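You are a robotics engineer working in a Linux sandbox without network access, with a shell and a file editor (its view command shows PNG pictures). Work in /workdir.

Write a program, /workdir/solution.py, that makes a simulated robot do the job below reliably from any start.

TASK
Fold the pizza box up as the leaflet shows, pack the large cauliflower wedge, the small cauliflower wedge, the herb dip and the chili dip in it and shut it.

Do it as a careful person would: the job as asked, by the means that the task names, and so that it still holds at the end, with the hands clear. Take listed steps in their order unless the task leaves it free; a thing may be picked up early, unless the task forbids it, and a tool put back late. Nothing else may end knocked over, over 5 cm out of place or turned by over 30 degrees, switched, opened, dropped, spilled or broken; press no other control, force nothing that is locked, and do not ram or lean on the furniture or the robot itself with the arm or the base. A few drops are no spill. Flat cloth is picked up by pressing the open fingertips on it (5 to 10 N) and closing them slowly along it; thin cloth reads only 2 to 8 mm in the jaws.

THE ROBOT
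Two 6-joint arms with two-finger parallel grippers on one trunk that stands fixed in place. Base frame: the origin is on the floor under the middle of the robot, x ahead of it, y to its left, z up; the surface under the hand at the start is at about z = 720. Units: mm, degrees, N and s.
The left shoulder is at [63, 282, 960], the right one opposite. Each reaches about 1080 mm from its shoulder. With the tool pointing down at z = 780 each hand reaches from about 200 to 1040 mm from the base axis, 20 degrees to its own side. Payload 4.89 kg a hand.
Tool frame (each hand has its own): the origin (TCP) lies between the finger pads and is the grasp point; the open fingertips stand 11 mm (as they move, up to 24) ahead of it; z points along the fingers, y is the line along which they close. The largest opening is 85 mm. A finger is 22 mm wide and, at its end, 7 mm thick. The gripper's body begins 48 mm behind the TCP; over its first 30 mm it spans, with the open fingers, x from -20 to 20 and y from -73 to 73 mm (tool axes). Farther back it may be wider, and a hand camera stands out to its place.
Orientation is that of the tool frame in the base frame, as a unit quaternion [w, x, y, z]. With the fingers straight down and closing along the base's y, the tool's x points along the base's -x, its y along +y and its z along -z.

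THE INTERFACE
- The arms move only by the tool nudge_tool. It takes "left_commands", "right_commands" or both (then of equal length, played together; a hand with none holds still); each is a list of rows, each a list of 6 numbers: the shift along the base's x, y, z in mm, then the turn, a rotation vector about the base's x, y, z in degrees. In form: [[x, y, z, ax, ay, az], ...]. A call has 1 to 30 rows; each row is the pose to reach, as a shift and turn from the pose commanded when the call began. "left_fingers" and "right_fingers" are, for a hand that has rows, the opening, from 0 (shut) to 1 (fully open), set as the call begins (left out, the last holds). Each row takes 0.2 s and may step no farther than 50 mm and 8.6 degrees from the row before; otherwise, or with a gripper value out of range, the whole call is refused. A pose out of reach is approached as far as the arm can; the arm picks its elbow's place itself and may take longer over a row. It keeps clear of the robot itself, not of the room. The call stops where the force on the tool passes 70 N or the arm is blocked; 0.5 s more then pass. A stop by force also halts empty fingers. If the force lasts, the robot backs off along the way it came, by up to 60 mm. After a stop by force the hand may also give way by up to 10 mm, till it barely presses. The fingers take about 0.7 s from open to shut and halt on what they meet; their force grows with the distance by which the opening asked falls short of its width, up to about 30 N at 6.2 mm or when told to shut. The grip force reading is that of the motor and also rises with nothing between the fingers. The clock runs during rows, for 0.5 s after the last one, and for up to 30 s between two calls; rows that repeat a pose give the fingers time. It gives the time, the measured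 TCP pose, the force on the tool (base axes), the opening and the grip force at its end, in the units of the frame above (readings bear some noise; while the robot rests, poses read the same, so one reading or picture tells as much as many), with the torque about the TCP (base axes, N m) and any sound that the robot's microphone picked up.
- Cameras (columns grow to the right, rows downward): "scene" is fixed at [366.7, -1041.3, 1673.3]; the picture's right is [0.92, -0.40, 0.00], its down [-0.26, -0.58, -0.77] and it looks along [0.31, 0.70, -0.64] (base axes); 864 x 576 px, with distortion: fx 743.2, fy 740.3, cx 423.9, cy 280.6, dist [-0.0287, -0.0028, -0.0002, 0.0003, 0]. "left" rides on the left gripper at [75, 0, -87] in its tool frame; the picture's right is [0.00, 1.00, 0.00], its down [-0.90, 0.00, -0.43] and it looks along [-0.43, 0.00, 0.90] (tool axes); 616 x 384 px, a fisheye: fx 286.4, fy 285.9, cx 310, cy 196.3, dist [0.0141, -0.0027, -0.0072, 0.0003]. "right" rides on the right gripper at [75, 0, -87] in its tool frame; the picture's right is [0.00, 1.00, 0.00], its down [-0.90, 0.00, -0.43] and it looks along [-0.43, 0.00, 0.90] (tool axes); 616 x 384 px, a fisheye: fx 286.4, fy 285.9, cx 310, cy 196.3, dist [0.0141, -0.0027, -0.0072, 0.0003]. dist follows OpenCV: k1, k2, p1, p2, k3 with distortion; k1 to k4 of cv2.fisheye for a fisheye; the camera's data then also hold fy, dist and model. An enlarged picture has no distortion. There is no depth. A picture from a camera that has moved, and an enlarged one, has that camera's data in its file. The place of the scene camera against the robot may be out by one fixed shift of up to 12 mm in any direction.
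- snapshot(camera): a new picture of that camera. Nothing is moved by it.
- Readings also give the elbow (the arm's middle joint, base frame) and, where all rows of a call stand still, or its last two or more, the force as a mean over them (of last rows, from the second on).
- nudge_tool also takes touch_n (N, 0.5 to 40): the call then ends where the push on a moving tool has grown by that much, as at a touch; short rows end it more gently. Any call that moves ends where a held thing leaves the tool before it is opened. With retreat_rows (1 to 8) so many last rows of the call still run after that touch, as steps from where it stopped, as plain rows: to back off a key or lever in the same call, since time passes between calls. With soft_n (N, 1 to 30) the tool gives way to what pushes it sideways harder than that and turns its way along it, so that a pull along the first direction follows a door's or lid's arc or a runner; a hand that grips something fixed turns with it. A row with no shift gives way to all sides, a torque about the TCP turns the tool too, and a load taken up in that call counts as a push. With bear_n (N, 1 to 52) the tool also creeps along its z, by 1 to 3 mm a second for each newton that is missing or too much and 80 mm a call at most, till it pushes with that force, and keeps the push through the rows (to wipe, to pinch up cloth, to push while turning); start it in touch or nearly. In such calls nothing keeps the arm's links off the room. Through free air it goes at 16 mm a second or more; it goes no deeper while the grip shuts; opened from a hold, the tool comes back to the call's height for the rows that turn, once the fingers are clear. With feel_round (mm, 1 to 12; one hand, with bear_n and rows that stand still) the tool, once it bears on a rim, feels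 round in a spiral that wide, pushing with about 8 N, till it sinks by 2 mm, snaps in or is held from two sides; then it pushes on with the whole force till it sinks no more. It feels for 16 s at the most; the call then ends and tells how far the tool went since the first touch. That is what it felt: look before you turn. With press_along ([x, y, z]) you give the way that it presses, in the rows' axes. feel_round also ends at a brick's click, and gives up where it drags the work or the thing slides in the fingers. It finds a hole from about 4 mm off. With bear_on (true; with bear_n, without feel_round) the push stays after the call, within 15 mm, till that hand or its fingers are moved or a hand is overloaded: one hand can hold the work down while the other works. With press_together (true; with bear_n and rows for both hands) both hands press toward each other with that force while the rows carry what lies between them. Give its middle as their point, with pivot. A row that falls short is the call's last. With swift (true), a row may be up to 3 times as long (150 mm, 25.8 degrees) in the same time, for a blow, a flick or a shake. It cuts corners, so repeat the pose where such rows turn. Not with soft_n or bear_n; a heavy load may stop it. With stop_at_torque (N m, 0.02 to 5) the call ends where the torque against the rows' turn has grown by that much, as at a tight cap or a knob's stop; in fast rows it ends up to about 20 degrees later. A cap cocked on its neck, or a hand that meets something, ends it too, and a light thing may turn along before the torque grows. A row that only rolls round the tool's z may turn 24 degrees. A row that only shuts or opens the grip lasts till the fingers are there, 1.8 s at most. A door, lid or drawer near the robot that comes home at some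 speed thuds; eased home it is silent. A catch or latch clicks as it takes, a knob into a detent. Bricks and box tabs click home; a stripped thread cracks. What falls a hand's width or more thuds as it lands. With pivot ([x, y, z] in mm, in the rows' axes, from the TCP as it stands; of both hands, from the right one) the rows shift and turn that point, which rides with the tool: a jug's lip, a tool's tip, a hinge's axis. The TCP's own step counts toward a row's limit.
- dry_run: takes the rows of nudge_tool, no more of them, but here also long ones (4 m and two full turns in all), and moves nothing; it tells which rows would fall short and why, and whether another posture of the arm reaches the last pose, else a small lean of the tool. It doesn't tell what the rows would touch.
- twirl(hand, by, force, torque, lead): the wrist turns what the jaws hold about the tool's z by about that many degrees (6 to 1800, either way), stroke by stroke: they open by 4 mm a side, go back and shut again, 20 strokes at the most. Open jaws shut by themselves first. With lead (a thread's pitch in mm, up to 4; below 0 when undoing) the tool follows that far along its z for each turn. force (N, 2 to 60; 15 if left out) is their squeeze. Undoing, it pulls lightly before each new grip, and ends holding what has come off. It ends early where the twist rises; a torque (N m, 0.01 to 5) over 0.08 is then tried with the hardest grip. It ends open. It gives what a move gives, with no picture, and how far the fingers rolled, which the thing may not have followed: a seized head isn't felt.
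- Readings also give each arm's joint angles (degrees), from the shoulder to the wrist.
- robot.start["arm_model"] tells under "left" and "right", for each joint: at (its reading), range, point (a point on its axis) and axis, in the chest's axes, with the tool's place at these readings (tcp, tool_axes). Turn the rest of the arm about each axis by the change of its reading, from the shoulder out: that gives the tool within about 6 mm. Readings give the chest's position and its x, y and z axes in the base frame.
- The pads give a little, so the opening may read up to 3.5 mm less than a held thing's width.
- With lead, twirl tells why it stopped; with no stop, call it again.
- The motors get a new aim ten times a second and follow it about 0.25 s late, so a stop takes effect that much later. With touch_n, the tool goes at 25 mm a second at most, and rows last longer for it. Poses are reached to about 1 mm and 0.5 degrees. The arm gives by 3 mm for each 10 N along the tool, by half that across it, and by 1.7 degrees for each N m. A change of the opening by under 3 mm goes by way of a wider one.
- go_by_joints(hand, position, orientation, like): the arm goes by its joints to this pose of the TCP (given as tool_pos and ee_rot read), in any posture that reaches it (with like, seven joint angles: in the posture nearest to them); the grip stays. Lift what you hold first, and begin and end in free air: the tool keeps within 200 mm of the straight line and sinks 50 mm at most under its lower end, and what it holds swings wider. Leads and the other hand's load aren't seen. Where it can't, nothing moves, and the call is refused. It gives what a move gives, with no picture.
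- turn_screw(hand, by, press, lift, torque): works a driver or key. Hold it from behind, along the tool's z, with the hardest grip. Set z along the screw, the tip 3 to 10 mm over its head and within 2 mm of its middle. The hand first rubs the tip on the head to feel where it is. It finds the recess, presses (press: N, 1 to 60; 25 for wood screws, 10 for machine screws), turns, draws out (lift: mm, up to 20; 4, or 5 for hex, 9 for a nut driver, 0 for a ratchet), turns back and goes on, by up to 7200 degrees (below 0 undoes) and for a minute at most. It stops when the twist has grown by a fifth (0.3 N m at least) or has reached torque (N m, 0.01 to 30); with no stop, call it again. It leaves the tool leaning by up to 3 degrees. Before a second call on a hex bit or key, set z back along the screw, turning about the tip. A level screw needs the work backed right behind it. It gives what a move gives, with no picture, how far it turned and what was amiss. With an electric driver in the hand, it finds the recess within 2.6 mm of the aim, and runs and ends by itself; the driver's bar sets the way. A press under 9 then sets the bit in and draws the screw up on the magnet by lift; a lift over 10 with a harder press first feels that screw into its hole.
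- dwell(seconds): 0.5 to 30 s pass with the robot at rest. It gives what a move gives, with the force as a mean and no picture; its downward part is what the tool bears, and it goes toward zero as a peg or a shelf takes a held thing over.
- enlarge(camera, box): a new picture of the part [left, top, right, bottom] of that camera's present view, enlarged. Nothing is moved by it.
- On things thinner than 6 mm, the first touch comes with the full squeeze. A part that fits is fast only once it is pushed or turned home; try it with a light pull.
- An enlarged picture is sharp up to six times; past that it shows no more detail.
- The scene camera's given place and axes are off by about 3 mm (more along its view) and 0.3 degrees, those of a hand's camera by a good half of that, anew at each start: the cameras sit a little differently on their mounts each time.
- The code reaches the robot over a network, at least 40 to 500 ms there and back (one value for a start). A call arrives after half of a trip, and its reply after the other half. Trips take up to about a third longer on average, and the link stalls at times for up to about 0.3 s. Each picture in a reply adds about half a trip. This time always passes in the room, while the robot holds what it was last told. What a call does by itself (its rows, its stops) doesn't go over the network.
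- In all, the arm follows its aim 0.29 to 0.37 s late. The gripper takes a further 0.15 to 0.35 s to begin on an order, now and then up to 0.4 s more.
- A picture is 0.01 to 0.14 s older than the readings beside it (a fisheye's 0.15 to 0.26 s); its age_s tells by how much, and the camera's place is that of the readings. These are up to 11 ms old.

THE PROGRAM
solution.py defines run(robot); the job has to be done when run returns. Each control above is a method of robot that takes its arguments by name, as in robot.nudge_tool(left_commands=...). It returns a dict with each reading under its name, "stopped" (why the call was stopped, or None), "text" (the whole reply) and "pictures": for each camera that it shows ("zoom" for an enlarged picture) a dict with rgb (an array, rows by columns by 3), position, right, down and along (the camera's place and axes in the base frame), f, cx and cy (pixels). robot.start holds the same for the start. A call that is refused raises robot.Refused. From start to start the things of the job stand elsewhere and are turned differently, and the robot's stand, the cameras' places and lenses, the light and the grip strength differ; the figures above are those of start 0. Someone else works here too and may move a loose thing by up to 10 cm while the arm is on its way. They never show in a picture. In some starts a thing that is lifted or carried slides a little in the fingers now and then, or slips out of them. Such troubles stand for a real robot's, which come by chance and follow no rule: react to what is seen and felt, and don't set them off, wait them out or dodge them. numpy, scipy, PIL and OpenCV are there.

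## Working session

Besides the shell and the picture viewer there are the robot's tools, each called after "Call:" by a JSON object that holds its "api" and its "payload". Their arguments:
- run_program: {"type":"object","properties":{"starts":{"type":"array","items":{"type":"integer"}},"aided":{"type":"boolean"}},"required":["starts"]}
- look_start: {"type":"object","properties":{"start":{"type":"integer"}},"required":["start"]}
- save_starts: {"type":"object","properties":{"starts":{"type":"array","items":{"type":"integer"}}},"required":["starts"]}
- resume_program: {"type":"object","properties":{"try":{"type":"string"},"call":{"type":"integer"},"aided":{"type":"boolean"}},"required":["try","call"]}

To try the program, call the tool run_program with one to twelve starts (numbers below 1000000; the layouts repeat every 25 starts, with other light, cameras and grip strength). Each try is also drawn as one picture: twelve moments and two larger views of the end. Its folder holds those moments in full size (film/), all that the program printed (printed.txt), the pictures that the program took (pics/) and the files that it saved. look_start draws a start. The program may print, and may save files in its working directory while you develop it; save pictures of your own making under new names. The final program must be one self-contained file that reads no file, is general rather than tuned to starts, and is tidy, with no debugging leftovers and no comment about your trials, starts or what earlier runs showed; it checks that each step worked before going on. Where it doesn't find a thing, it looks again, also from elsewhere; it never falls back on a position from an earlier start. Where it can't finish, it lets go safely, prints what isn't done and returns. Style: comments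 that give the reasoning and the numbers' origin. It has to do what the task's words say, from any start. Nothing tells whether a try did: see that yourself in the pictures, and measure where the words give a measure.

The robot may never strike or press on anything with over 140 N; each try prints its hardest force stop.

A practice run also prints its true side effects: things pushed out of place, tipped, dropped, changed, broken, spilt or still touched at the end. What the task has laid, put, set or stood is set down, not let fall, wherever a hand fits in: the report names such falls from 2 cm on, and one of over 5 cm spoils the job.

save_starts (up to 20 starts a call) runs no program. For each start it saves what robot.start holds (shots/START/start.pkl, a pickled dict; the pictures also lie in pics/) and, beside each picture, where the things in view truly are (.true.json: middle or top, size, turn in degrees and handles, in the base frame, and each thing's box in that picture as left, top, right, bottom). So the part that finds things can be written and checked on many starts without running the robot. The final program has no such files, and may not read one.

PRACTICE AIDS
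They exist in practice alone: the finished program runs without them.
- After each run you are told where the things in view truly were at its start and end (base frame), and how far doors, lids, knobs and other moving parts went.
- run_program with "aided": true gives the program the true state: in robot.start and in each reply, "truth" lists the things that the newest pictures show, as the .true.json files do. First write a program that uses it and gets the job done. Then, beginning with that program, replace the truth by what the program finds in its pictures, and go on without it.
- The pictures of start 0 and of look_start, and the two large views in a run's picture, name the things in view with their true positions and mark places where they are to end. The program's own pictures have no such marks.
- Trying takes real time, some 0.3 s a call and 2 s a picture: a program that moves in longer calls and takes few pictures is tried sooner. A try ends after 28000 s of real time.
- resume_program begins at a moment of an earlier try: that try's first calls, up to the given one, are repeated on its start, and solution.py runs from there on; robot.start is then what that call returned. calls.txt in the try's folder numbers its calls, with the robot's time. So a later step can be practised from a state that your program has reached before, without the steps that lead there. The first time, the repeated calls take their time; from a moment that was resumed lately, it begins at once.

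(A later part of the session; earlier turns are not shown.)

Call:
{"api": "resume_program", "payload": {"try": "025_start4", "call": 100, "aided": true}}

```text
start 4: the program ran to its end; ended at 264 s after 44 calls; force stops 0; side effects: none; picture: runs/029_start4/film.png
truly, at the start (base frame, mm): pizza box middle [739.0, -22.0, 721.0], turned -175.0 degrees; large cauliflower wedge middle [879.0, 301.0, 734.0], turned 70.0 degrees; pizza box inside top [739.0, -24.0, 723.0], turned -175.0 degrees; small cauliflower wedge middle [797.0, 332.0, 734.0], turned -110.0 degrees; herb dip middle [955.0, 231.0, 734.0], turned 70.0 degrees; chili dip middle [983.0, 309.0, 734.0], turned 70.0 degrees; door lever middle [489.0, 672.0, 1021.0], turned to -0.0 degrees (shut 0.0, open 40.0); pizza box right back ear middle [622.0, -166.0, 721.0], turned to 0.0 degrees (shut 90.0, open 0.0); pizza box right side middle [610.0, -34.0, 721.0], turned to 0.0 degrees (shut 90.0, open 0.0); pizza box right lid wing middle [645.0, -299.0, 721.0], turned to 0.0 degrees (shut 90.0, open 0.0); pizza box back wall middle [751.0, -156.0, 721.0], turned to -0.0 degrees (shut 90.0, open 0.0); pizza box inner wall middle [721.0, 172.0, 721.0], turned to 0.0 degrees (shut 90.0, open 0.0); pizza box right front ear middle [598.0, 98.0, 721.0], turned to -0.0 degrees (shut 90.0, open 0.0); pizza box lid middle [763.0, -285.0, 721.0], turned to 0.0 degrees (shut 90.0, open 0.0); pizza box wall top middle [724.0, 142.0, 721.0], turned to -0.0 degrees (shut 90.0, open 0.0); pizza box front wall middle [726.0, 111.0, 721.0], turned to -0.0 degrees (shut 90.0, open 0.0)
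truly, at the end (base frame, mm): pizza box middle [728.0, -54.0, 722.0], turned -178.0 degrees; large cauliflower wedge middle [879.0, 301.0, 734.0], turned 70.0 degrees; pizza box inside top [728.0, -55.0, 723.0], turned -178.0 degrees; small cauliflower wedge middle [797.0, 332.0, 734.0], turned -110.0 degrees; herb dip middle [955.0, 231.0, 734.0], turned 70.0 degrees; chili dip middle [983.0, 309.0, 734.0], turned 70.0 degrees; pizza box inner wall middle [724.0, 63.0, 787.0], turned to 36.5 degrees (shut 90.0, open 0.0); pizza box wall top middle [723.0, 86.0, 768.0], turned to 56.5 degrees (shut 90.0, open 0.0); pizza box front wall middle [723.0, 70.0, 743.0], turned to 51.5 degrees (shut 90.0, open 0.0); pizza box right front ear middle [649.0, 49.0, 751.0], turned to 85.8 degrees (shut 90.0, open 0.0); pizza box left front ear middle [799.0, 54.0, 751.0], turned to 86.9 degrees (shut 90.0, open 0.0); pizza box right side middle [624.0, -57.0, 749.0], turned to 85.1 degrees (shut 90.0, open 0.0); pizza box left side middle [832.0, -50.0, 749.0], turned to 85.0 degrees (shut 90.0, open 0.0); pizza box right back ear middle [657.0, -161.0, 751.0], turned to 87.8 degrees (shut 90.0, open 0.0); pizza box left back ear middle [807.0, -156.0, 751.0], turned to 84.9 degrees (shut 90.0, open 0.0); pizza box back wall middle [733.0, -188.0, 722.0], turned to -0.0 degrees (shut 90.0, open 0.0)
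truly, parts that move: door lever turns from 0 (shut) to 40 (open) degrees: -0 at the start, -0 to -0 on the way, -0 at the end; pizza box right back ear turns from 90 (shut) to 0 (open) degrees: 0 at the start, 0 to 87.9 on the way, 87.8 at the end; pizza box right side turns from 90 (shut) to 0 (open) degrees: 0 at the start, 0 to 90.1 on the way, 85.1 at the end; pizza box right lid wing turns from 90 (shut) to 0 (open) degrees: 0 at the start, 0 to 0 on the way, 0 at the end; pizza box back wall turns from 90 (shut) to 0 (open) degrees: -0 at the start, -0 to 0.2 on the way, -0 at the end; pizza box inner wall turns from 90 (shut) to 0 (open) degrees: 0 at the start, 0 to 64.5 on the way, 36.5 at the end; pizza box right front ear turns from 90 (shut) to 0 (open) degrees: -0 at the start, -0 to 115.4 on the way, 85.8 at the end; pizza box lid turns from 90 (shut) to 0 (open) degrees: 0 at the start, -0.2 to 0 on the way, 0 at the end
, -56.0, 721.0] -178.0 tilt 0 | FW=43.9 IW=10.9 LFE=87.4 RFE=86.3 WT=4.4
    left at [ -1.3 104.4  76.1] err [-1.3  0.6 -1.3] 0.4deg F [1.2 2.3 2. ] gap 55.6  
#9 t=224 up: box [726.0, -56.0, 721.0] -178.0 tilt 0 | FW=89.8 LFE=89.6 RFE=89.6
    left at [-0.3 92.  70.3] err [-0.3  1.6  3.1] 0.2deg F [0.8 6.4 8.3] gap 56.4  
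#11 t=227 top: box [726.0, -56.0, 721.0] -178.0 tilt 0 | FW=92.4 IW=22.0 LFE=117.8 LS=83.9 RFE=115.4 WT=28.4
    left at [-0.3 95.  71.1] err [-0.2  0.2  3.8] 0.5deg F [0.2 2.2 8.3] gap 56.4  
#13 t=228 back: box [726.0, -56.0, 721.0] -178.0 tilt 0 | FW=91.5 IW=19.3 LFE=103.5 RFE=103.9 WT=24.6
    left at [-0.4 90.7 62.3] err [-0.3 -1.1  5.4] 0.5deg F [-0.2  0.8 11.8] gap 56.9  
#15 t=230 flat: box [726.0, -56.0, 721.0] -178.0 tilt 0 | FW=89.3 IW=21.7 LFE=95.2 RFE=94.9 WT=60.3
    left at [ 0.6 89.8 56.7] err [0. 0. 0.] 0.0deg F [-3.7 -0.9 33.1] gap 60.6  
#17 t=232 bear: box [726.0, -56.0, 721.0] -178.0 tilt 0 | IW=10.5 LS=88.7 RS=88.7 WT=85.8
    left at [ 0.6 88.  55.7] err [0. 0. 0.] 0.0deg F [-4.2  2.3 34.8] gap 61.2  
#19 t=237 in: box [726.0, -56.0, 721.0] -178.0 tilt 0 | FW=90.7 LFE=97.8 LS=89.7 RFE=97.7 RS=89.6 WT=88.1
    right at [ 0.  72.4 86. ] err [ 0.  -0.6  1. ] 0.2deg F [ 1.6 -1.9 -0.2] gap 55.2  
#24 t=243 over: box [726.0, -56.0, 721.0] -178.0 tilt 0 | FW=89.7 LFE=95.2 RFE=94.7
    right at [ 0.1 85.8 26. ] err [ 0.1 -0.2  2. ] 0.2deg F [-0.  -3.1  5.2] gap 55.9  
    left at [  0.7 100.5  76.4] err [ 0.4  1.  -0.8] 0.5deg F [-2.1  2.8 17.2] gap 57.2  
#26 t=246 70: box [726.0, -56.0, 721.0] -178.0 tilt 0 | FW=88.8 IW=59.7 LFE=89.8 LS=90.1 RFE=89.7 RS=90.1 WT=96.7
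    right at [ 0.1 88.3 24. ] err [ 0.1 -3.7  4.5] 0.2deg F [ -2.4 -13.    9.6] gap 57.7  
#28 t=248 92: box [726.0, -56.0, 721.0] -178.0 tilt 0 | IW=63.7
    right at [ 0.4 89.6 23.6] err [ 0.4 -6.4  6.1] 0.1deg F [ -1.2 -18.7  14.4] gap 58.1  
#30 t=249 96: box [726.0, -55.0, 721.0] -178.0 tilt 0 | 
    right at [ 1.  93.6 23.6] err [ 1.1 -5.5  6.4] 0.4deg F [ -1.9 -17.3  14.2] gap 58.3  
#32 t=251 99: box [727.0, -51.0, 721.0] -178.0 tilt 0 | 
    right at [ 1.  93.8 23.6] err [ 1.1 -7.3  6.4] 0.4deg F [ -1.1 -21.4  13.8] gap 58.3  
#34 t=252 101: box [727.0, -51.0, 721.0] -178.0 tilt 0 | 
#36 t=255 press: box [727.0, -51.0, 721.0] -178.0 tilt 0 | 
#39 t=259 off: box [727.0, -51.0, 721.0] -178.0 tilt 0 | FW=90.5 IW=36.4 LFE=90.9 RFE=90.7 WT=95.0
#44 t=263 end: box [728.0, -54.0, 722.0] -178.0 tilt 0 | FW=51.5 LFE=86.9 LS=85.0 RFE=85.8 RS=85.1 WT=56.5
done
```

```bash
cd /workdir; ls dev runs | head -80
```

```text
dev:
cam.py
e1.py
e2.py
lib.py
mk.sh
mos.py
steps.py
tab.py

runs:
002_start4
003_start2
004_start2
005_start2
006_start2
007_start2
008_start2
009_start2
010_start2
011_start2
012_start2
013_start2
014_start2
015_start4
016_start4
017_start4
018_start4
019_start4
020_start4
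021_start4
022_start4
023_start4
024_start4
025_start4
026_start4
027_start4
028_start4
029_start4
```

```bash
cd /workdir; cat dev/lib.py; echo ------; cat dev/steps.py; echo -----; cat dev/e2.py; cat dev/mk.sh
```

```text
import numpy as np
import cv2
from scipy.spatial.transform import Rotation as Rot

DOWN = np.diag([-1.0, 1.0, -1.0])
def rv(v): return Rot.from_rotvec(np.radians(np.asarray(v, float))).as_matrix()
def rvec(R): return np.degrees(Rot.from_matrix(R).as_rotvec())
def quat(q): return Rot.from_quat([q[1], q[2], q[3], q[0]]).as_matrix()
def A(*x): return np.array(x, float)
np.set_printoptions(precision=1, suppress=True, linewidth=200)

class Rig:
    def __init__(s, robot):
        s.robot = robot; s.r = robot.start; s.cmd = {}; s.open = {}
        for h in ('left', 'right'):
            s.sync(h); s.open[h] = s.r[h+'_finger_gap']/85
        s.o = A(0,0,720); s.B = np.eye(3); s.n = 0; s.carry = False
    def pose(s, h): return np.array(s.r[h+'_tool_pos']), quat(s.r[h+'_ee_rot'])
    def force(s, h): return s.B.T @ np.array(s.r[h+'_contact_force'])
    def sync(s, h): s.cmd[h] = s.pose(h)
    def frame(s, x, y, yaw): s.o = A(x, y, 720); s.B = rv([0,0,yaw])
    def P(s, p, yaw=0, lean=(0,0), at=(0,0,0)):
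        """box-frame point p of tool point at; lean = direction (u,v) the body leans to, in degrees"""
        R = s.B @ rv([-lean[1], lean[0], 0]) @ rv([0,0,yaw]) @ DOWN
        return s.o + s.B @ A(*p) - R @ A(*at), R
    def loc(s, h, at=(0,0,0)):
        p, R = s.pose(h); return s.B.T @ (p + R @ A(*at) - s.o)
    def go(s, left=None, right=None, lf=None, rf=None, step=45, turn=8, hold=0, **kw):
        paths = {h: p for h, p in (('left', left), ('right', right)) if p is not None}
        paths = {h: [s.cmd[h]] + (p if isinstance(p, list) else [p]) for h, p in paths.items()}
        m = max(len(p) for p in paths.values())
        for p in paths.values(): p += [p[-1]] * (m - len(p))
        rows = {h: [] for h in paths}
        for i in range(1, m):
            n = 1
            for p in paths.values():
                n = max(n, int(np.ceil(np.linalg.norm(p[i][0]-p[i-1][0])/step - 1e-6)), int(np.ceil(np.linalg.norm(rvec(p[i][1] @ p[i-1][1].T))/turn - 1e-6)))
            for h, p in paths.items():
                w = rvec(p[i][1] @ p[i-1][1].T)
                for k in range(1, n+1):
                    rows[h].append((p[i-1][0] + (p[i][0]-p[i-1][0])*k/n, rv(w*k/n) @ p[i-1][1]))
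        for h in rows: rows[h] += [rows[h][-1]] * hold
        N = len(next(iter(rows.values()))); a = 0; tries = 0
        while a < N:
            args = dict(kw)
            for h, f in (('left', lf), ('right', rf)):
                if h not in rows: continue
                p0, R0 = s.cmd[h]
                args[h+'_commands'] = [[float(x) for x in (*(p-p0), *rvec(R @ R0.T))] for p, R in rows[h][a:a+30]]
                if f is not None and a == 0: args[h+'_fingers'] = float(f); s.open[h] = f
            s.r = s.robot.nudge_tool(**args); s.n += 1
            if s.r.get('sound'): print('   SOUND', s.r['sound'])
            for h in rows:
                if s.r['stopped'] or 'bear_n' in kw or 'soft_n' in kw: s.sync(h)
                else: s.cmd[h] = rows[h][a:a+30][-1]
            if s.r['stopped']:
                if 'left the tool' in s.r['stopped'] and not s.carry and tries < 3:
                    tries += 1
                    k = min(range(a, min(N, a+30)), key=lambda i: sum(np.linalg.norm(rows[h][i][0]-s.cmd[h][0]) + 3*np.linalg.norm(rvec(rows[h][i][1]@s.cmd[h][1].T)) for h in rows))
                    a = k; continue
                if 'touch_n' not in kw: print('STOP', s.r['stopped'])
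                return False
            a += 30
        return True
    def shift(s, h, d):
        p, R = s.cmd[h]; return p + s.B @ A(*d), R
    def truth(s, cams=('scene',)):
        T = {}
        for c in cams:
            r = s.robot.snapshot(camera=c); s.n += 1
            for t in r['truth']: T[t['name'].replace('pizza box ', '')] = t
        s.T = T
        return T
    def refr(s, T=None):
        b = (T or s.T)['pizza box']; s.frame(b['centre'][0], b['centre'][1], b['yaw'] - 180)
    def show(s, tag, cams=('scene',)):
        T = s.truth(cams); b = T.get('pizza box', {})
        prev=getattr(s,'prev',{}); s.prev={**prev,**{n:t['now'] for n,t in T.items() if 'now' in t}}
        ab = lambda n: ''.join(w[0] for w in n.split()).upper() + ('d' if n == 'lid' else '')
        print(f"#{s.n} t={s.r['t']:.0f} {tag}: box {b.get('centre')} {b.get('yaw')} tilt {b.get('tilt')} |", ' '.join(f"{ab(n)}={t['now']:.1f}" for n, t in sorted(T.items()) if 'now' in t and 'door' not in n and abs(t['now']-prev.get(n,0)) > 0.6))
    def st(s, h, at=(0,0,0), tag=''):
        p, R = s.pose(h)
        print(f"   {tag} {h} at {s.loc(h, at)} err {s.B.T@(p-s.cmd[h][0])} {np.linalg.norm(rvec(R@s.cmd[h][1].T)):.1f}deg F {s.force(h)} gap {s.r[h+'_finger_gap']}", (s.r['stopped'] or '')[:16], s.r.get('sound') or '')
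def begin(robot):
    g = Rig(robot)
    g.T = {t['name'].replace('pizza box ', ''): t for t in robot.start['truth']} if 'truth' in robot.start else {}
    if 'pizza box' not in g.T: g.truth()
    g.refr(); return g
def hold(g, h, p, yaw, lean, n=30, f=1):
    key = 'lf' if h == 'left' else 'rf'
    tip = (0,0,11 if f == 1 else 23.5)
    g.go(**{h: g.P((p[0],p[1],14), yaw, lean, at=tip), key: f}, hold=1)
    g.go(**{h: g.shift(h,(0,0,-20))}, touch_n=3, step=3)
    g.go(**{h: g.cmd[h]}, bear_n=n, bear_on=True, hold=6, press_along=[0,0,-1])
def turn(g, pose, pt, axis, deg, follow=1.0, at=(0,0,0)):
    """pose after its point `at` is swung about a box-frame line; the tool turns by the share follow"""
    c = g.o + g.B @ A(*pt); a = g.B @ A(*axis)
    q = pose[0] + pose[1] @ A(*at)
    R = rv(a*deg*follow) @ pose[1]
    return c + rv(a*deg) @ (q - c) - R @ A(*at), R
------
EDGE={(728,-59):528,(736,-64):585,(724,-69):545,(728,-89):585,(739,-22):595,(741,-101):595,(736,-89):592,(800,-81):632,(807,50):632,(789,-66):597,(738,-92):597,(819,-53):587}
YAW={'left':-90,'right':90}
def sin(d): return np.sin(np.radians(d))
def cos(d): return np.cos(np.radians(d))
def tiplen(gap): return 23.9-57*(1-np.sqrt(1-(gap/114-0.113)**2))
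def pad(g,yaw,gap,d,out=0):
    """tool point: tip of the finger lying toward box direction d, on its inner face (+out)"""
    y=(rv([0,0,yaw])@DOWN)[:,1]
    return A(0,np.sign(y@A(*d))*(gap/2+out),tiplen(gap))
def mv(g,h,path,gap=None,**kw):
    if gap is not None: kw['lf' if h=='left' else 'rf']=gap/85
    return g.go(**{h:path},**kw)
def up(g,h,z=110):
    p=g.B.T@(g.cmd[h][0]-g.o)
    if p[2]<z: mv(g,h,g.shift(h,(0,0,z-p[2])))
def over(g,h,pose,gap=None,z=110,**kw):
    """up, across and down to pose"""
    top=lambda q:(A(q[0][0],q[0][1],max(q[0][2],720+z)),q[1])
    mv(g,h,[top(g.cmd[h])]) if g.cmd[h][0][2]<719+z else None
    mv(g,h,[top(pose),pose],gap,hold=1,**kw)
def press(g,h,p,lean,n,gap=55,yaw=None):
    over(g,h,g.P((p[0],p[1],14),YAW[h] if yaw is None else yaw,lean,at=(0,0,tiplen(gap))),gap)
    mv(g,h,g.shift(h,(0,0,-20)),touch_n=3,step=3)
    bear(g,h,n)
def bear(g,h,n): mv(g,h,g.cmd[h],bear_n=n,bear_on=True,hold=5,press_along=[0,0,-1])
def drag(g,h,x,y,yaw,n=12):
    o=A(x,y,720); B=rv([0,0,yaw]); D=B@g.B.T
    bear(g,h,n); p,R=g.cmd[h]
    mv(g,h,(o+D@(p-g.o),D@R),bear_n=n,bear_on=True,press_along=[0,0,-1],step=12,turn=3)
    g.frame(x,y,yaw)
def look(g,tag=''):
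    g.show(tag,('scene','left','right')); g.refr()
def edge_push(g,h,d,n):
    """touch the table, then push along d till the force is n"""
    d=A(*d)
    mv(g,h,g.shift(h,(0,0,-18)),touch_n=2,step=3)
    mv(g,h,g.shift(h,7*d+A(0,0,-1)))
    for i in range(12):
        mv(g,h,g.shift(h,1.5*d),hold=2)
        if -g.force(h)@d>n: return True
def side(g,s,v=-55): flap(g,'right',(s*101.5,v),(s,0),54.8,90,152,overhang=s<0,r=43)
def ear(g,s,e,h,last=148,r=38,z=12):
    def C(t,off=1.5):
        d=A(-s*sin(t),e*cos(t)); n=A(s*cos(t),e*sin(t))
        p=A(s*(101.5+z*0.05),e*103.3)+r*d+off*n
        return g.P((*p,z),YAW[h]+s*e*(t-90),(7.5-1.5*cos(t))*n,at=(-11,0,23.5))
    over(g,h,C(0,30),0)
    ok=mv(g,h,[C(t) for t in np.linspace(0,last,11)],touch_n=10); g.st(h)
    if ok: g.robot.dwell(seconds=6)
    g.show('e')
    mv(g,h,[C(t) for t in np.linspace(last,88,4)[1:]])
    N=lambda u,z:g.P((s*u,e*70,z),YAW[h],at=pad(g,YAW[h],0,(-s,0,0),7))
    mv(g,h,[g.shift(h,(0,0,70)),N(130,80),N(130,43),N(104,43),N(104,43),N(122,45),N(124,85)],step=30)
def slide(g,x,y,yaw):
    pts={'left':((0,45),(0,25)),'right':((0,-250),(0,-10))}
    at=(0,0,tiplen(55))
    ps={h:g.P((*p,14),YAW[h],l,at=at) for h,(p,l) in pts.items()}
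    top=lambda q:(q[0]+A(0,0,100),q[1])
    g.go(**{h:[top(p),p] for h,p in ps.items()},lf=55/85,rf=55/85,hold=1)
    for h in ps: mv(g,h,g.shift(h,(0,0,-20)),touch_n=3,step=3)
    g.go(**{h:g.shift(h,(0,0,-3)) for h in ps},hold=2); g.st('left'); g.st('right')
    o=A(x,y,720); B=rv([0,0,yaw]); D=B@g.B.T
    g.go(**{h:(o+D@(g.cmd[h][0]-g.o),D@g.cmd[h][1]) for h in ps},step=12,turn=3,hold=2); g.st('left'); g.st('right')
    g.frame(x,y,yaw)
    g.go(**{h:g.shift(h,(0,0,15)) for h in ps})
def park(g,h):
    e=1 if h=='left' else -1
    mv(g,h,g.shift(h,(0,0,15))); mv(g,h,g.shift(h,(0,0,15)))
    over(g,h,g.P((0,e*190,130),YAW[h],(0,e*15)))

def flap(g,h,H,d,R,yaw,last,n=12,overhang=False,r=None):
    d=A(*d); at=pad(g,yaw,85,(*d,0)); r=r or R-13
    P=lambda a,z,lean=3:g.P((*(A(*H)+a*d),z),yaw,lean*d,at=at)
    if overhang:
        over(g,h,P(R+8,-12,15),85)
        path=[P(R*cos(t)-3-3.6*(1-t/90),R*sin(t)-12,15*min(1,(90-t)/40)) for t in range(0,65,8)]
    else:
        over(g,h,P(R+7,10),85)
        edge_push(g,h,(*-d,0),n); g.st(h,at)
        a0=(g.B.T@(g.cmd[h][0]+g.cmd[h][1]@at-g.o))[:2]@d-A(*H)@d-R
        mv(g,h,[P(R*cos(t)+a0-0.75*t/8,R*sin(t)-1) for t in range(8,41,8)],hold=6); g.st(h,at); g.show('lift')
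        mv(g,h,[P(R+4,R*sin(40)),P(R+7,15),P(R+6,2)],step=20); g.show('gap')
        path=[P(R*cos(t)-3,max(2,R*sin(t)-12)) for t in range(16,65,8)]
    F=lambda t:P(r*cos(t)+1.5*sin(t),1.5+r*sin(t)-1.5*cos(t))
    mv(g,h,path+[F(t) for t in np.linspace(80,last,6)],turn=8.5,hold=1); g.st(h,at)
    g.robot.dwell(seconds=6); g.show('held')
    mv(g,h,[F(t) for t in np.linspace(last,95,3)[1:]]+[P(10,r+3),P(22,r+6),P(24,90)],step=25); g.show('free')
def front_lift(g,n=6):
    h='left'; at=pad(g,0,85,(0,1,0)); R=55
    P=lambda v,z,lean=3:g.P((0,v,z),0,(0,lean),at=at)
    over(g,h,P(228.5,10),85)
    edge_push(g,h,(0,-1,0),n); g.st(h,at)
    a0=(g.B.T@(g.cmd[h][0]+g.cmd[h][1]@at-g.o))[1]-221.5
    mv(g,h,[P(166.5+R*cos(t)+a0-0.75*t/8,R*sin(t)-1) for t in range(8,41,8)],hold=6); g.st(h,at); g.show('lift')
    mv(g,h,[P(226,35),P(232,20,35),P(228,6,35),P(213,6,35)],step=20); g.st(h,at); g.show('gap')
    mv(g,h,[P(106.5+r*cos(t),1.5+r*sin(t),35) for t,r in ((8,106),(16,105.5),(24,105),(35,104),(50,102),(65,100),(80,98),(95,96))],step=15); g.st(h,at); g.show('wall')
    front_top(g)
def front_top(g):
    h='left'; at=pad(g,0,85,(0,1,0))
    P=lambda v,z,lean=3:g.P((0,v,z),0,(0,lean),at=at)
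    mv(g,h,[P(130,92,35),P(175,85,35),P(215,90,35)],step=25)
    at=(-11,0,tiplen(55))
    P=lambda v,z,lean=0:g.P((0,v,z),-90,(0,lean),at=at)
    mv(g,h,[P(215,100,35),P(190,55,35)],55); g.show('free')
    mv(g,h,[P(106.5+76*cos(t),1.5+76*sin(t),35-(t-40)*0.3) for t in (40,55,70,82,92)],step=12); g.st(h,at); g.show('up')
    W=lambda t,c,lean:P(c+19*cos(t)+1.5*sin(t),57+19*sin(t)-1.5*cos(t),lean)
    mv(g,h,[W(115,106.5,14),W(135,106.5,8),W(152,106.5,2)],step=5); g.st(h,at); g.show('top')
    mv(g,h,[W(152,111,0)],step=3); g.st(h,at); g.show('back')
    mv(g,h,[W(168,111,0),W(185,111,0)],step=4); g.st(h,at); g.show('flat')
    bear(g,h,35); g.st(h,at); g.show('bear')
    mv(g,h,g.shift(h,(0,-2.5,0)),bear_n=35,bear_on=True,press_along=[0,0,-1],hold=15); g.st(h,at); g.show('in')
def front_roll(g):
    h='right'; at=(-11,0,tiplen(55))
    P=lambda v,z:g.P((0,v,z),90,(0,-35),at=at)
    bear(g,'left',18)
    mv(g,h,g.shift(h,(0,0,20)))
    mv(g,h,[P(0,90),P(73,85)],55); g.st(h,at); g.show('over')
    mv(g,h,[P(73,71),P(74,57),P(79,44),P(80,35),P(86,24)],step=8); g.st(h,at); g.st('left'); g.show('70')
    for v,z in ((92,19.5),(96,17.5),(99,17),(101,17)):
        mv(g,h,P(v,z),step=3); g.st(h,at); g.show(v)
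    bear(g,'left',35); g.show('press')
    mv(g,h,[P(70,25),P(50,90)]); g.show('off')
    mv(g,'left',g.shift('left',(0,0,50)),step=10)
-----
def run(robot):
    g = begin(robot); look(g)
    bear(g,'right',40)
    front_top(g)
    front_roll(g); look(g,'end')
    print('done')
#!/bin/sh
cd /workdir; cat dev/lib.py dev/steps.py dev/$1.py > solution.py
```

```bash
cd /workdir; cat runs/029_start4/printed.txt; ls runs/029_start4 runs/029_start4/pics runs/029_start4/film; cat runs/029_start4/calls.txt | tail -60 | cut -c1-160
```

```text
#3 t=212 : box [726.0, -56.0, 721.0] -178.0 tilt 0 | FW=83.1 IW=17.8 LBE=85.0 LFE=88.6 LS=84.9 RBE=87.9 RFE=88.6 RS=84.7 WT=10.6
#7 t=221 free: box [726.0, -56.0, 721.0] -178.0 tilt 0 | FW=43.9 IW=10.9 LFE=87.4 RFE=86.3 WT=4.4
    left at [ -1.3 104.4  76.1] err [-1.3  0.6 -1.3] 0.4deg F [1.2 2.3 2. ] gap 55.6  
#9 t=224 up: box [726.0, -56.0, 721.0] -178.0 tilt 0 | FW=89.8 LFE=89.6 RFE=89.6
    left at [-0.3 92.  70.3] err [-0.3  1.6  3.1] 0.2deg F [0.8 6.4 8.3] gap 56.4  
#11 t=227 top: box [726.0, -56.0, 721.0] -178.0 tilt 0 | FW=92.4 IW=22.0 LFE=117.8 LS=83.9 RFE=115.4 WT=28.4
    left at [-0.3 95.  71.1] err [-0.2  0.2  3.8] 0.5deg F [0.2 2.2 8.3] gap 56.4  
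#13 t=228 back: box [726.0, -56.0, 721.0] -178.0 tilt 0 | FW=91.5 IW=19.3 LFE=103.5 RFE=103.9 WT=24.6
    left at [-0.4 90.7 62.3] err [-0.3 -1.1  5.4] 0.5deg F [-0.2  0.8 11.8] gap 56.9  
#15 t=230 flat: box [726.0, -56.0, 721.0] -178.0 tilt 0 | FW=89.3 IW=21.7 LFE=95.2 RFE=94.9 WT=60.3
    left at [ 0.6 89.8 56.7] err [0. 0. 0.] 0.0deg F [-3.7 -0.9 33.1] gap 60.6  
#17 t=232 bear: box [726.0, -56.0, 721.0] -178.0 tilt 0 | IW=10.5 LS=88.7 RS=88.7 WT=85.8
    left at [ 0.6 88.  55.7] err [0. 0. 0.] 0.0deg F [-4.2  2.3 34.8] gap 61.2  
#19 t=237 in: box [726.0, -56.0, 721.0] -178.0 tilt 0 | FW=90.7 LFE=97.8 LS=89.7 RFE=97.7 RS=89.6 WT=88.1
    right at [ 0.  72.4 86. ] err [ 0.  -0.6  1. ] 0.2deg F [ 1.6 -1.9 -0.2] gap 55.2  
#24 t=243 over: box [726.0, -56.0, 721.0] -178.0 tilt 0 | FW=89.7 LFE=95.2 RFE=94.7
    right at [ 0.1 85.8 26. ] err [ 0.1 -0.2  2. ] 0.2deg F [-0.  -3.1  5.2] gap 55.9  
    left at [  0.7 100.5  76.4] err [ 0.4  1.  -0.8] 0.5deg F [-2.1  2.8 17.2] gap 57.2  
#26 t=246 70: box [726.0, -56.0, 721.0] -178.0 tilt 0 | FW=88.8 IW=59.7 LFE=89.8 LS=90.1 RFE=89.7 RS=90.1 WT=96.7
    right at [ 0.1 88.3 24. ] err [ 0.1 -3.7  4.5] 0.2deg F [ -2.4 -13.    9.6] gap 57.7  
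#28 t=248 92: box [726.0, -56.0, 721.0] -178.0 tilt 0 | IW=63.7
    right at [ 0.4 89.6 23.6] err [ 0.4 -6.4  6.1] 0.1deg F [ -1.2 -18.7  14.4] gap 58.1  
#30 t=249 96: box [726.0, -55.0, 721.0] -178.0 tilt 0 | 
    right at [ 1.  93.6 23.6] err [ 1.1 -5.5  6.4] 0.4deg F [ -1.9 -17.3  14.2] gap 58.3  
#32 t=251 99: box [727.0, -51.0, 721.0] -178.0 tilt 0 | 
    right at [ 1.  93.8 23.6] err [ 1.1 -7.3  6.4] 0.4deg F [ -1.1 -21.4  13.8] gap 58.3  
#34 t=252 101: box [727.0, -51.0, 721.0] -178.0 tilt 0 | 
#36 t=255 press: box [727.0, -51.0, 721.0] -178.0 tilt 0 | 
#39 t=259 off: box [727.0, -51.0, 721.0] -178.0 tilt 0 | FW=90.5 IW=36.4 LFE=90.9 RFE=90.7 WT=95.0
#44 t=263 end: box [728.0, -54.0, 722.0] -178.0 tilt 0 | FW=51.5 LFE=86.9 LS=85.0 RFE=85.8 RS=85.1 WT=56.5
done
runs/029_start4:
calls.txt
film
film.png
pics
printed.txt
solution.py

runs/029_start4/film:
00_209s.png
01_221s.png
02_224s.png
03_228s.png
04_233s.png
05_237s.png
06_246s.png
07_248s.png
08_251s.png
09_255s.png
10_259s.png
11_264s.png

runs/029_start4/pics:
130_scene.json
130_scene.png
131_left.json
131_left.png
132_right.json
132_right.png
136_scene.json
136_scene.png
138_scene.json
138_scene.png
140_scene.json
140_scene.png
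142_scene.json
142_scene.png
144_scene.json
144_scene.png
146_scene.json
146_scene.png
148_scene.json
148_scene.png
153_scene.json
153_scene.png
155_scene.json
155_scene.png
157_scene.json
157_scene.png
159_scene.json
159_scene.png
161_scene.json
161_scene.png
163_scene.json
163_scene.png
165_scene.json
165_scene.png
168_scene.json
168_scene.png
171_scene.json
171_scene.png
172_left.json
172_left.png
173_right.json
173_right.png
85 187.2 s nudge_tool
86 190.7 s nudge_tool
87 190.9 s snapshot
88 191.2 s snapshot
89 191.5 s snapshot
90 192.7 s nudge_tool
91 196.5 s nudge_tool
92 198.3 s nudge_tool
93 199.3 s nudge_tool
94 200.9 s nudge_tool
95 202.4 s nudge_tool
96 205.4 s nudge_tool
97 205.6 s snapshot
98 208.3 s nudge_tool
99 208.5 s snapshot
100 212.1 s nudge_tool
101 212.2 s snapshot
102 212.6 s snapshot
103 213.0 s snapshot
104 215.2 s nudge_tool
105 217.3 s nudge_tool
106 220.9 s nudge_tool
107 221.1 s snapshot
108 224.3 s nudge_tool
109 224.5 s snapshot
110 226.6 s nudge_tool
111 226.8 s snapshot
112 228.2 s nudge_tool
113 228.4 s snapshot
114 230.1 s nudge_tool
115 230.3 s snapshot
116 232.4 s nudge_tool
117 232.6 s snapshot
118 236.8 s nudge_tool
119 237.0 s snapshot
120 239.2 s nudge_tool
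121 240.2 s nudge_tool
122 241.4 s nudge_tool
123 243.0 s nudge_tool
124 243.2 s snapshot
125 246.1 s nudge_tool
126 246.3 s snapshot
127 247.9 s nudge_tool
128 248.1 s snapshot
129 249.4 s nudge_tool
130 249.7 s snapshot
131 251.1 s nudge_tool
132 251.3 s snapshot
133 252.4 s nudge_tool
134 252.6 s snapshot
135 254.8 s nudge_tool
136 255.0 s snapshot
137 256.3 s nudge_tool
138 258.7 s nudge_tool
139 258.9 s snapshot
140 260.6 s nudge_tool
141 263.3 s nudge_tool
142 263.4 s snapshot
143 263.8 s snapshot
144 264.1 s snapshot
```

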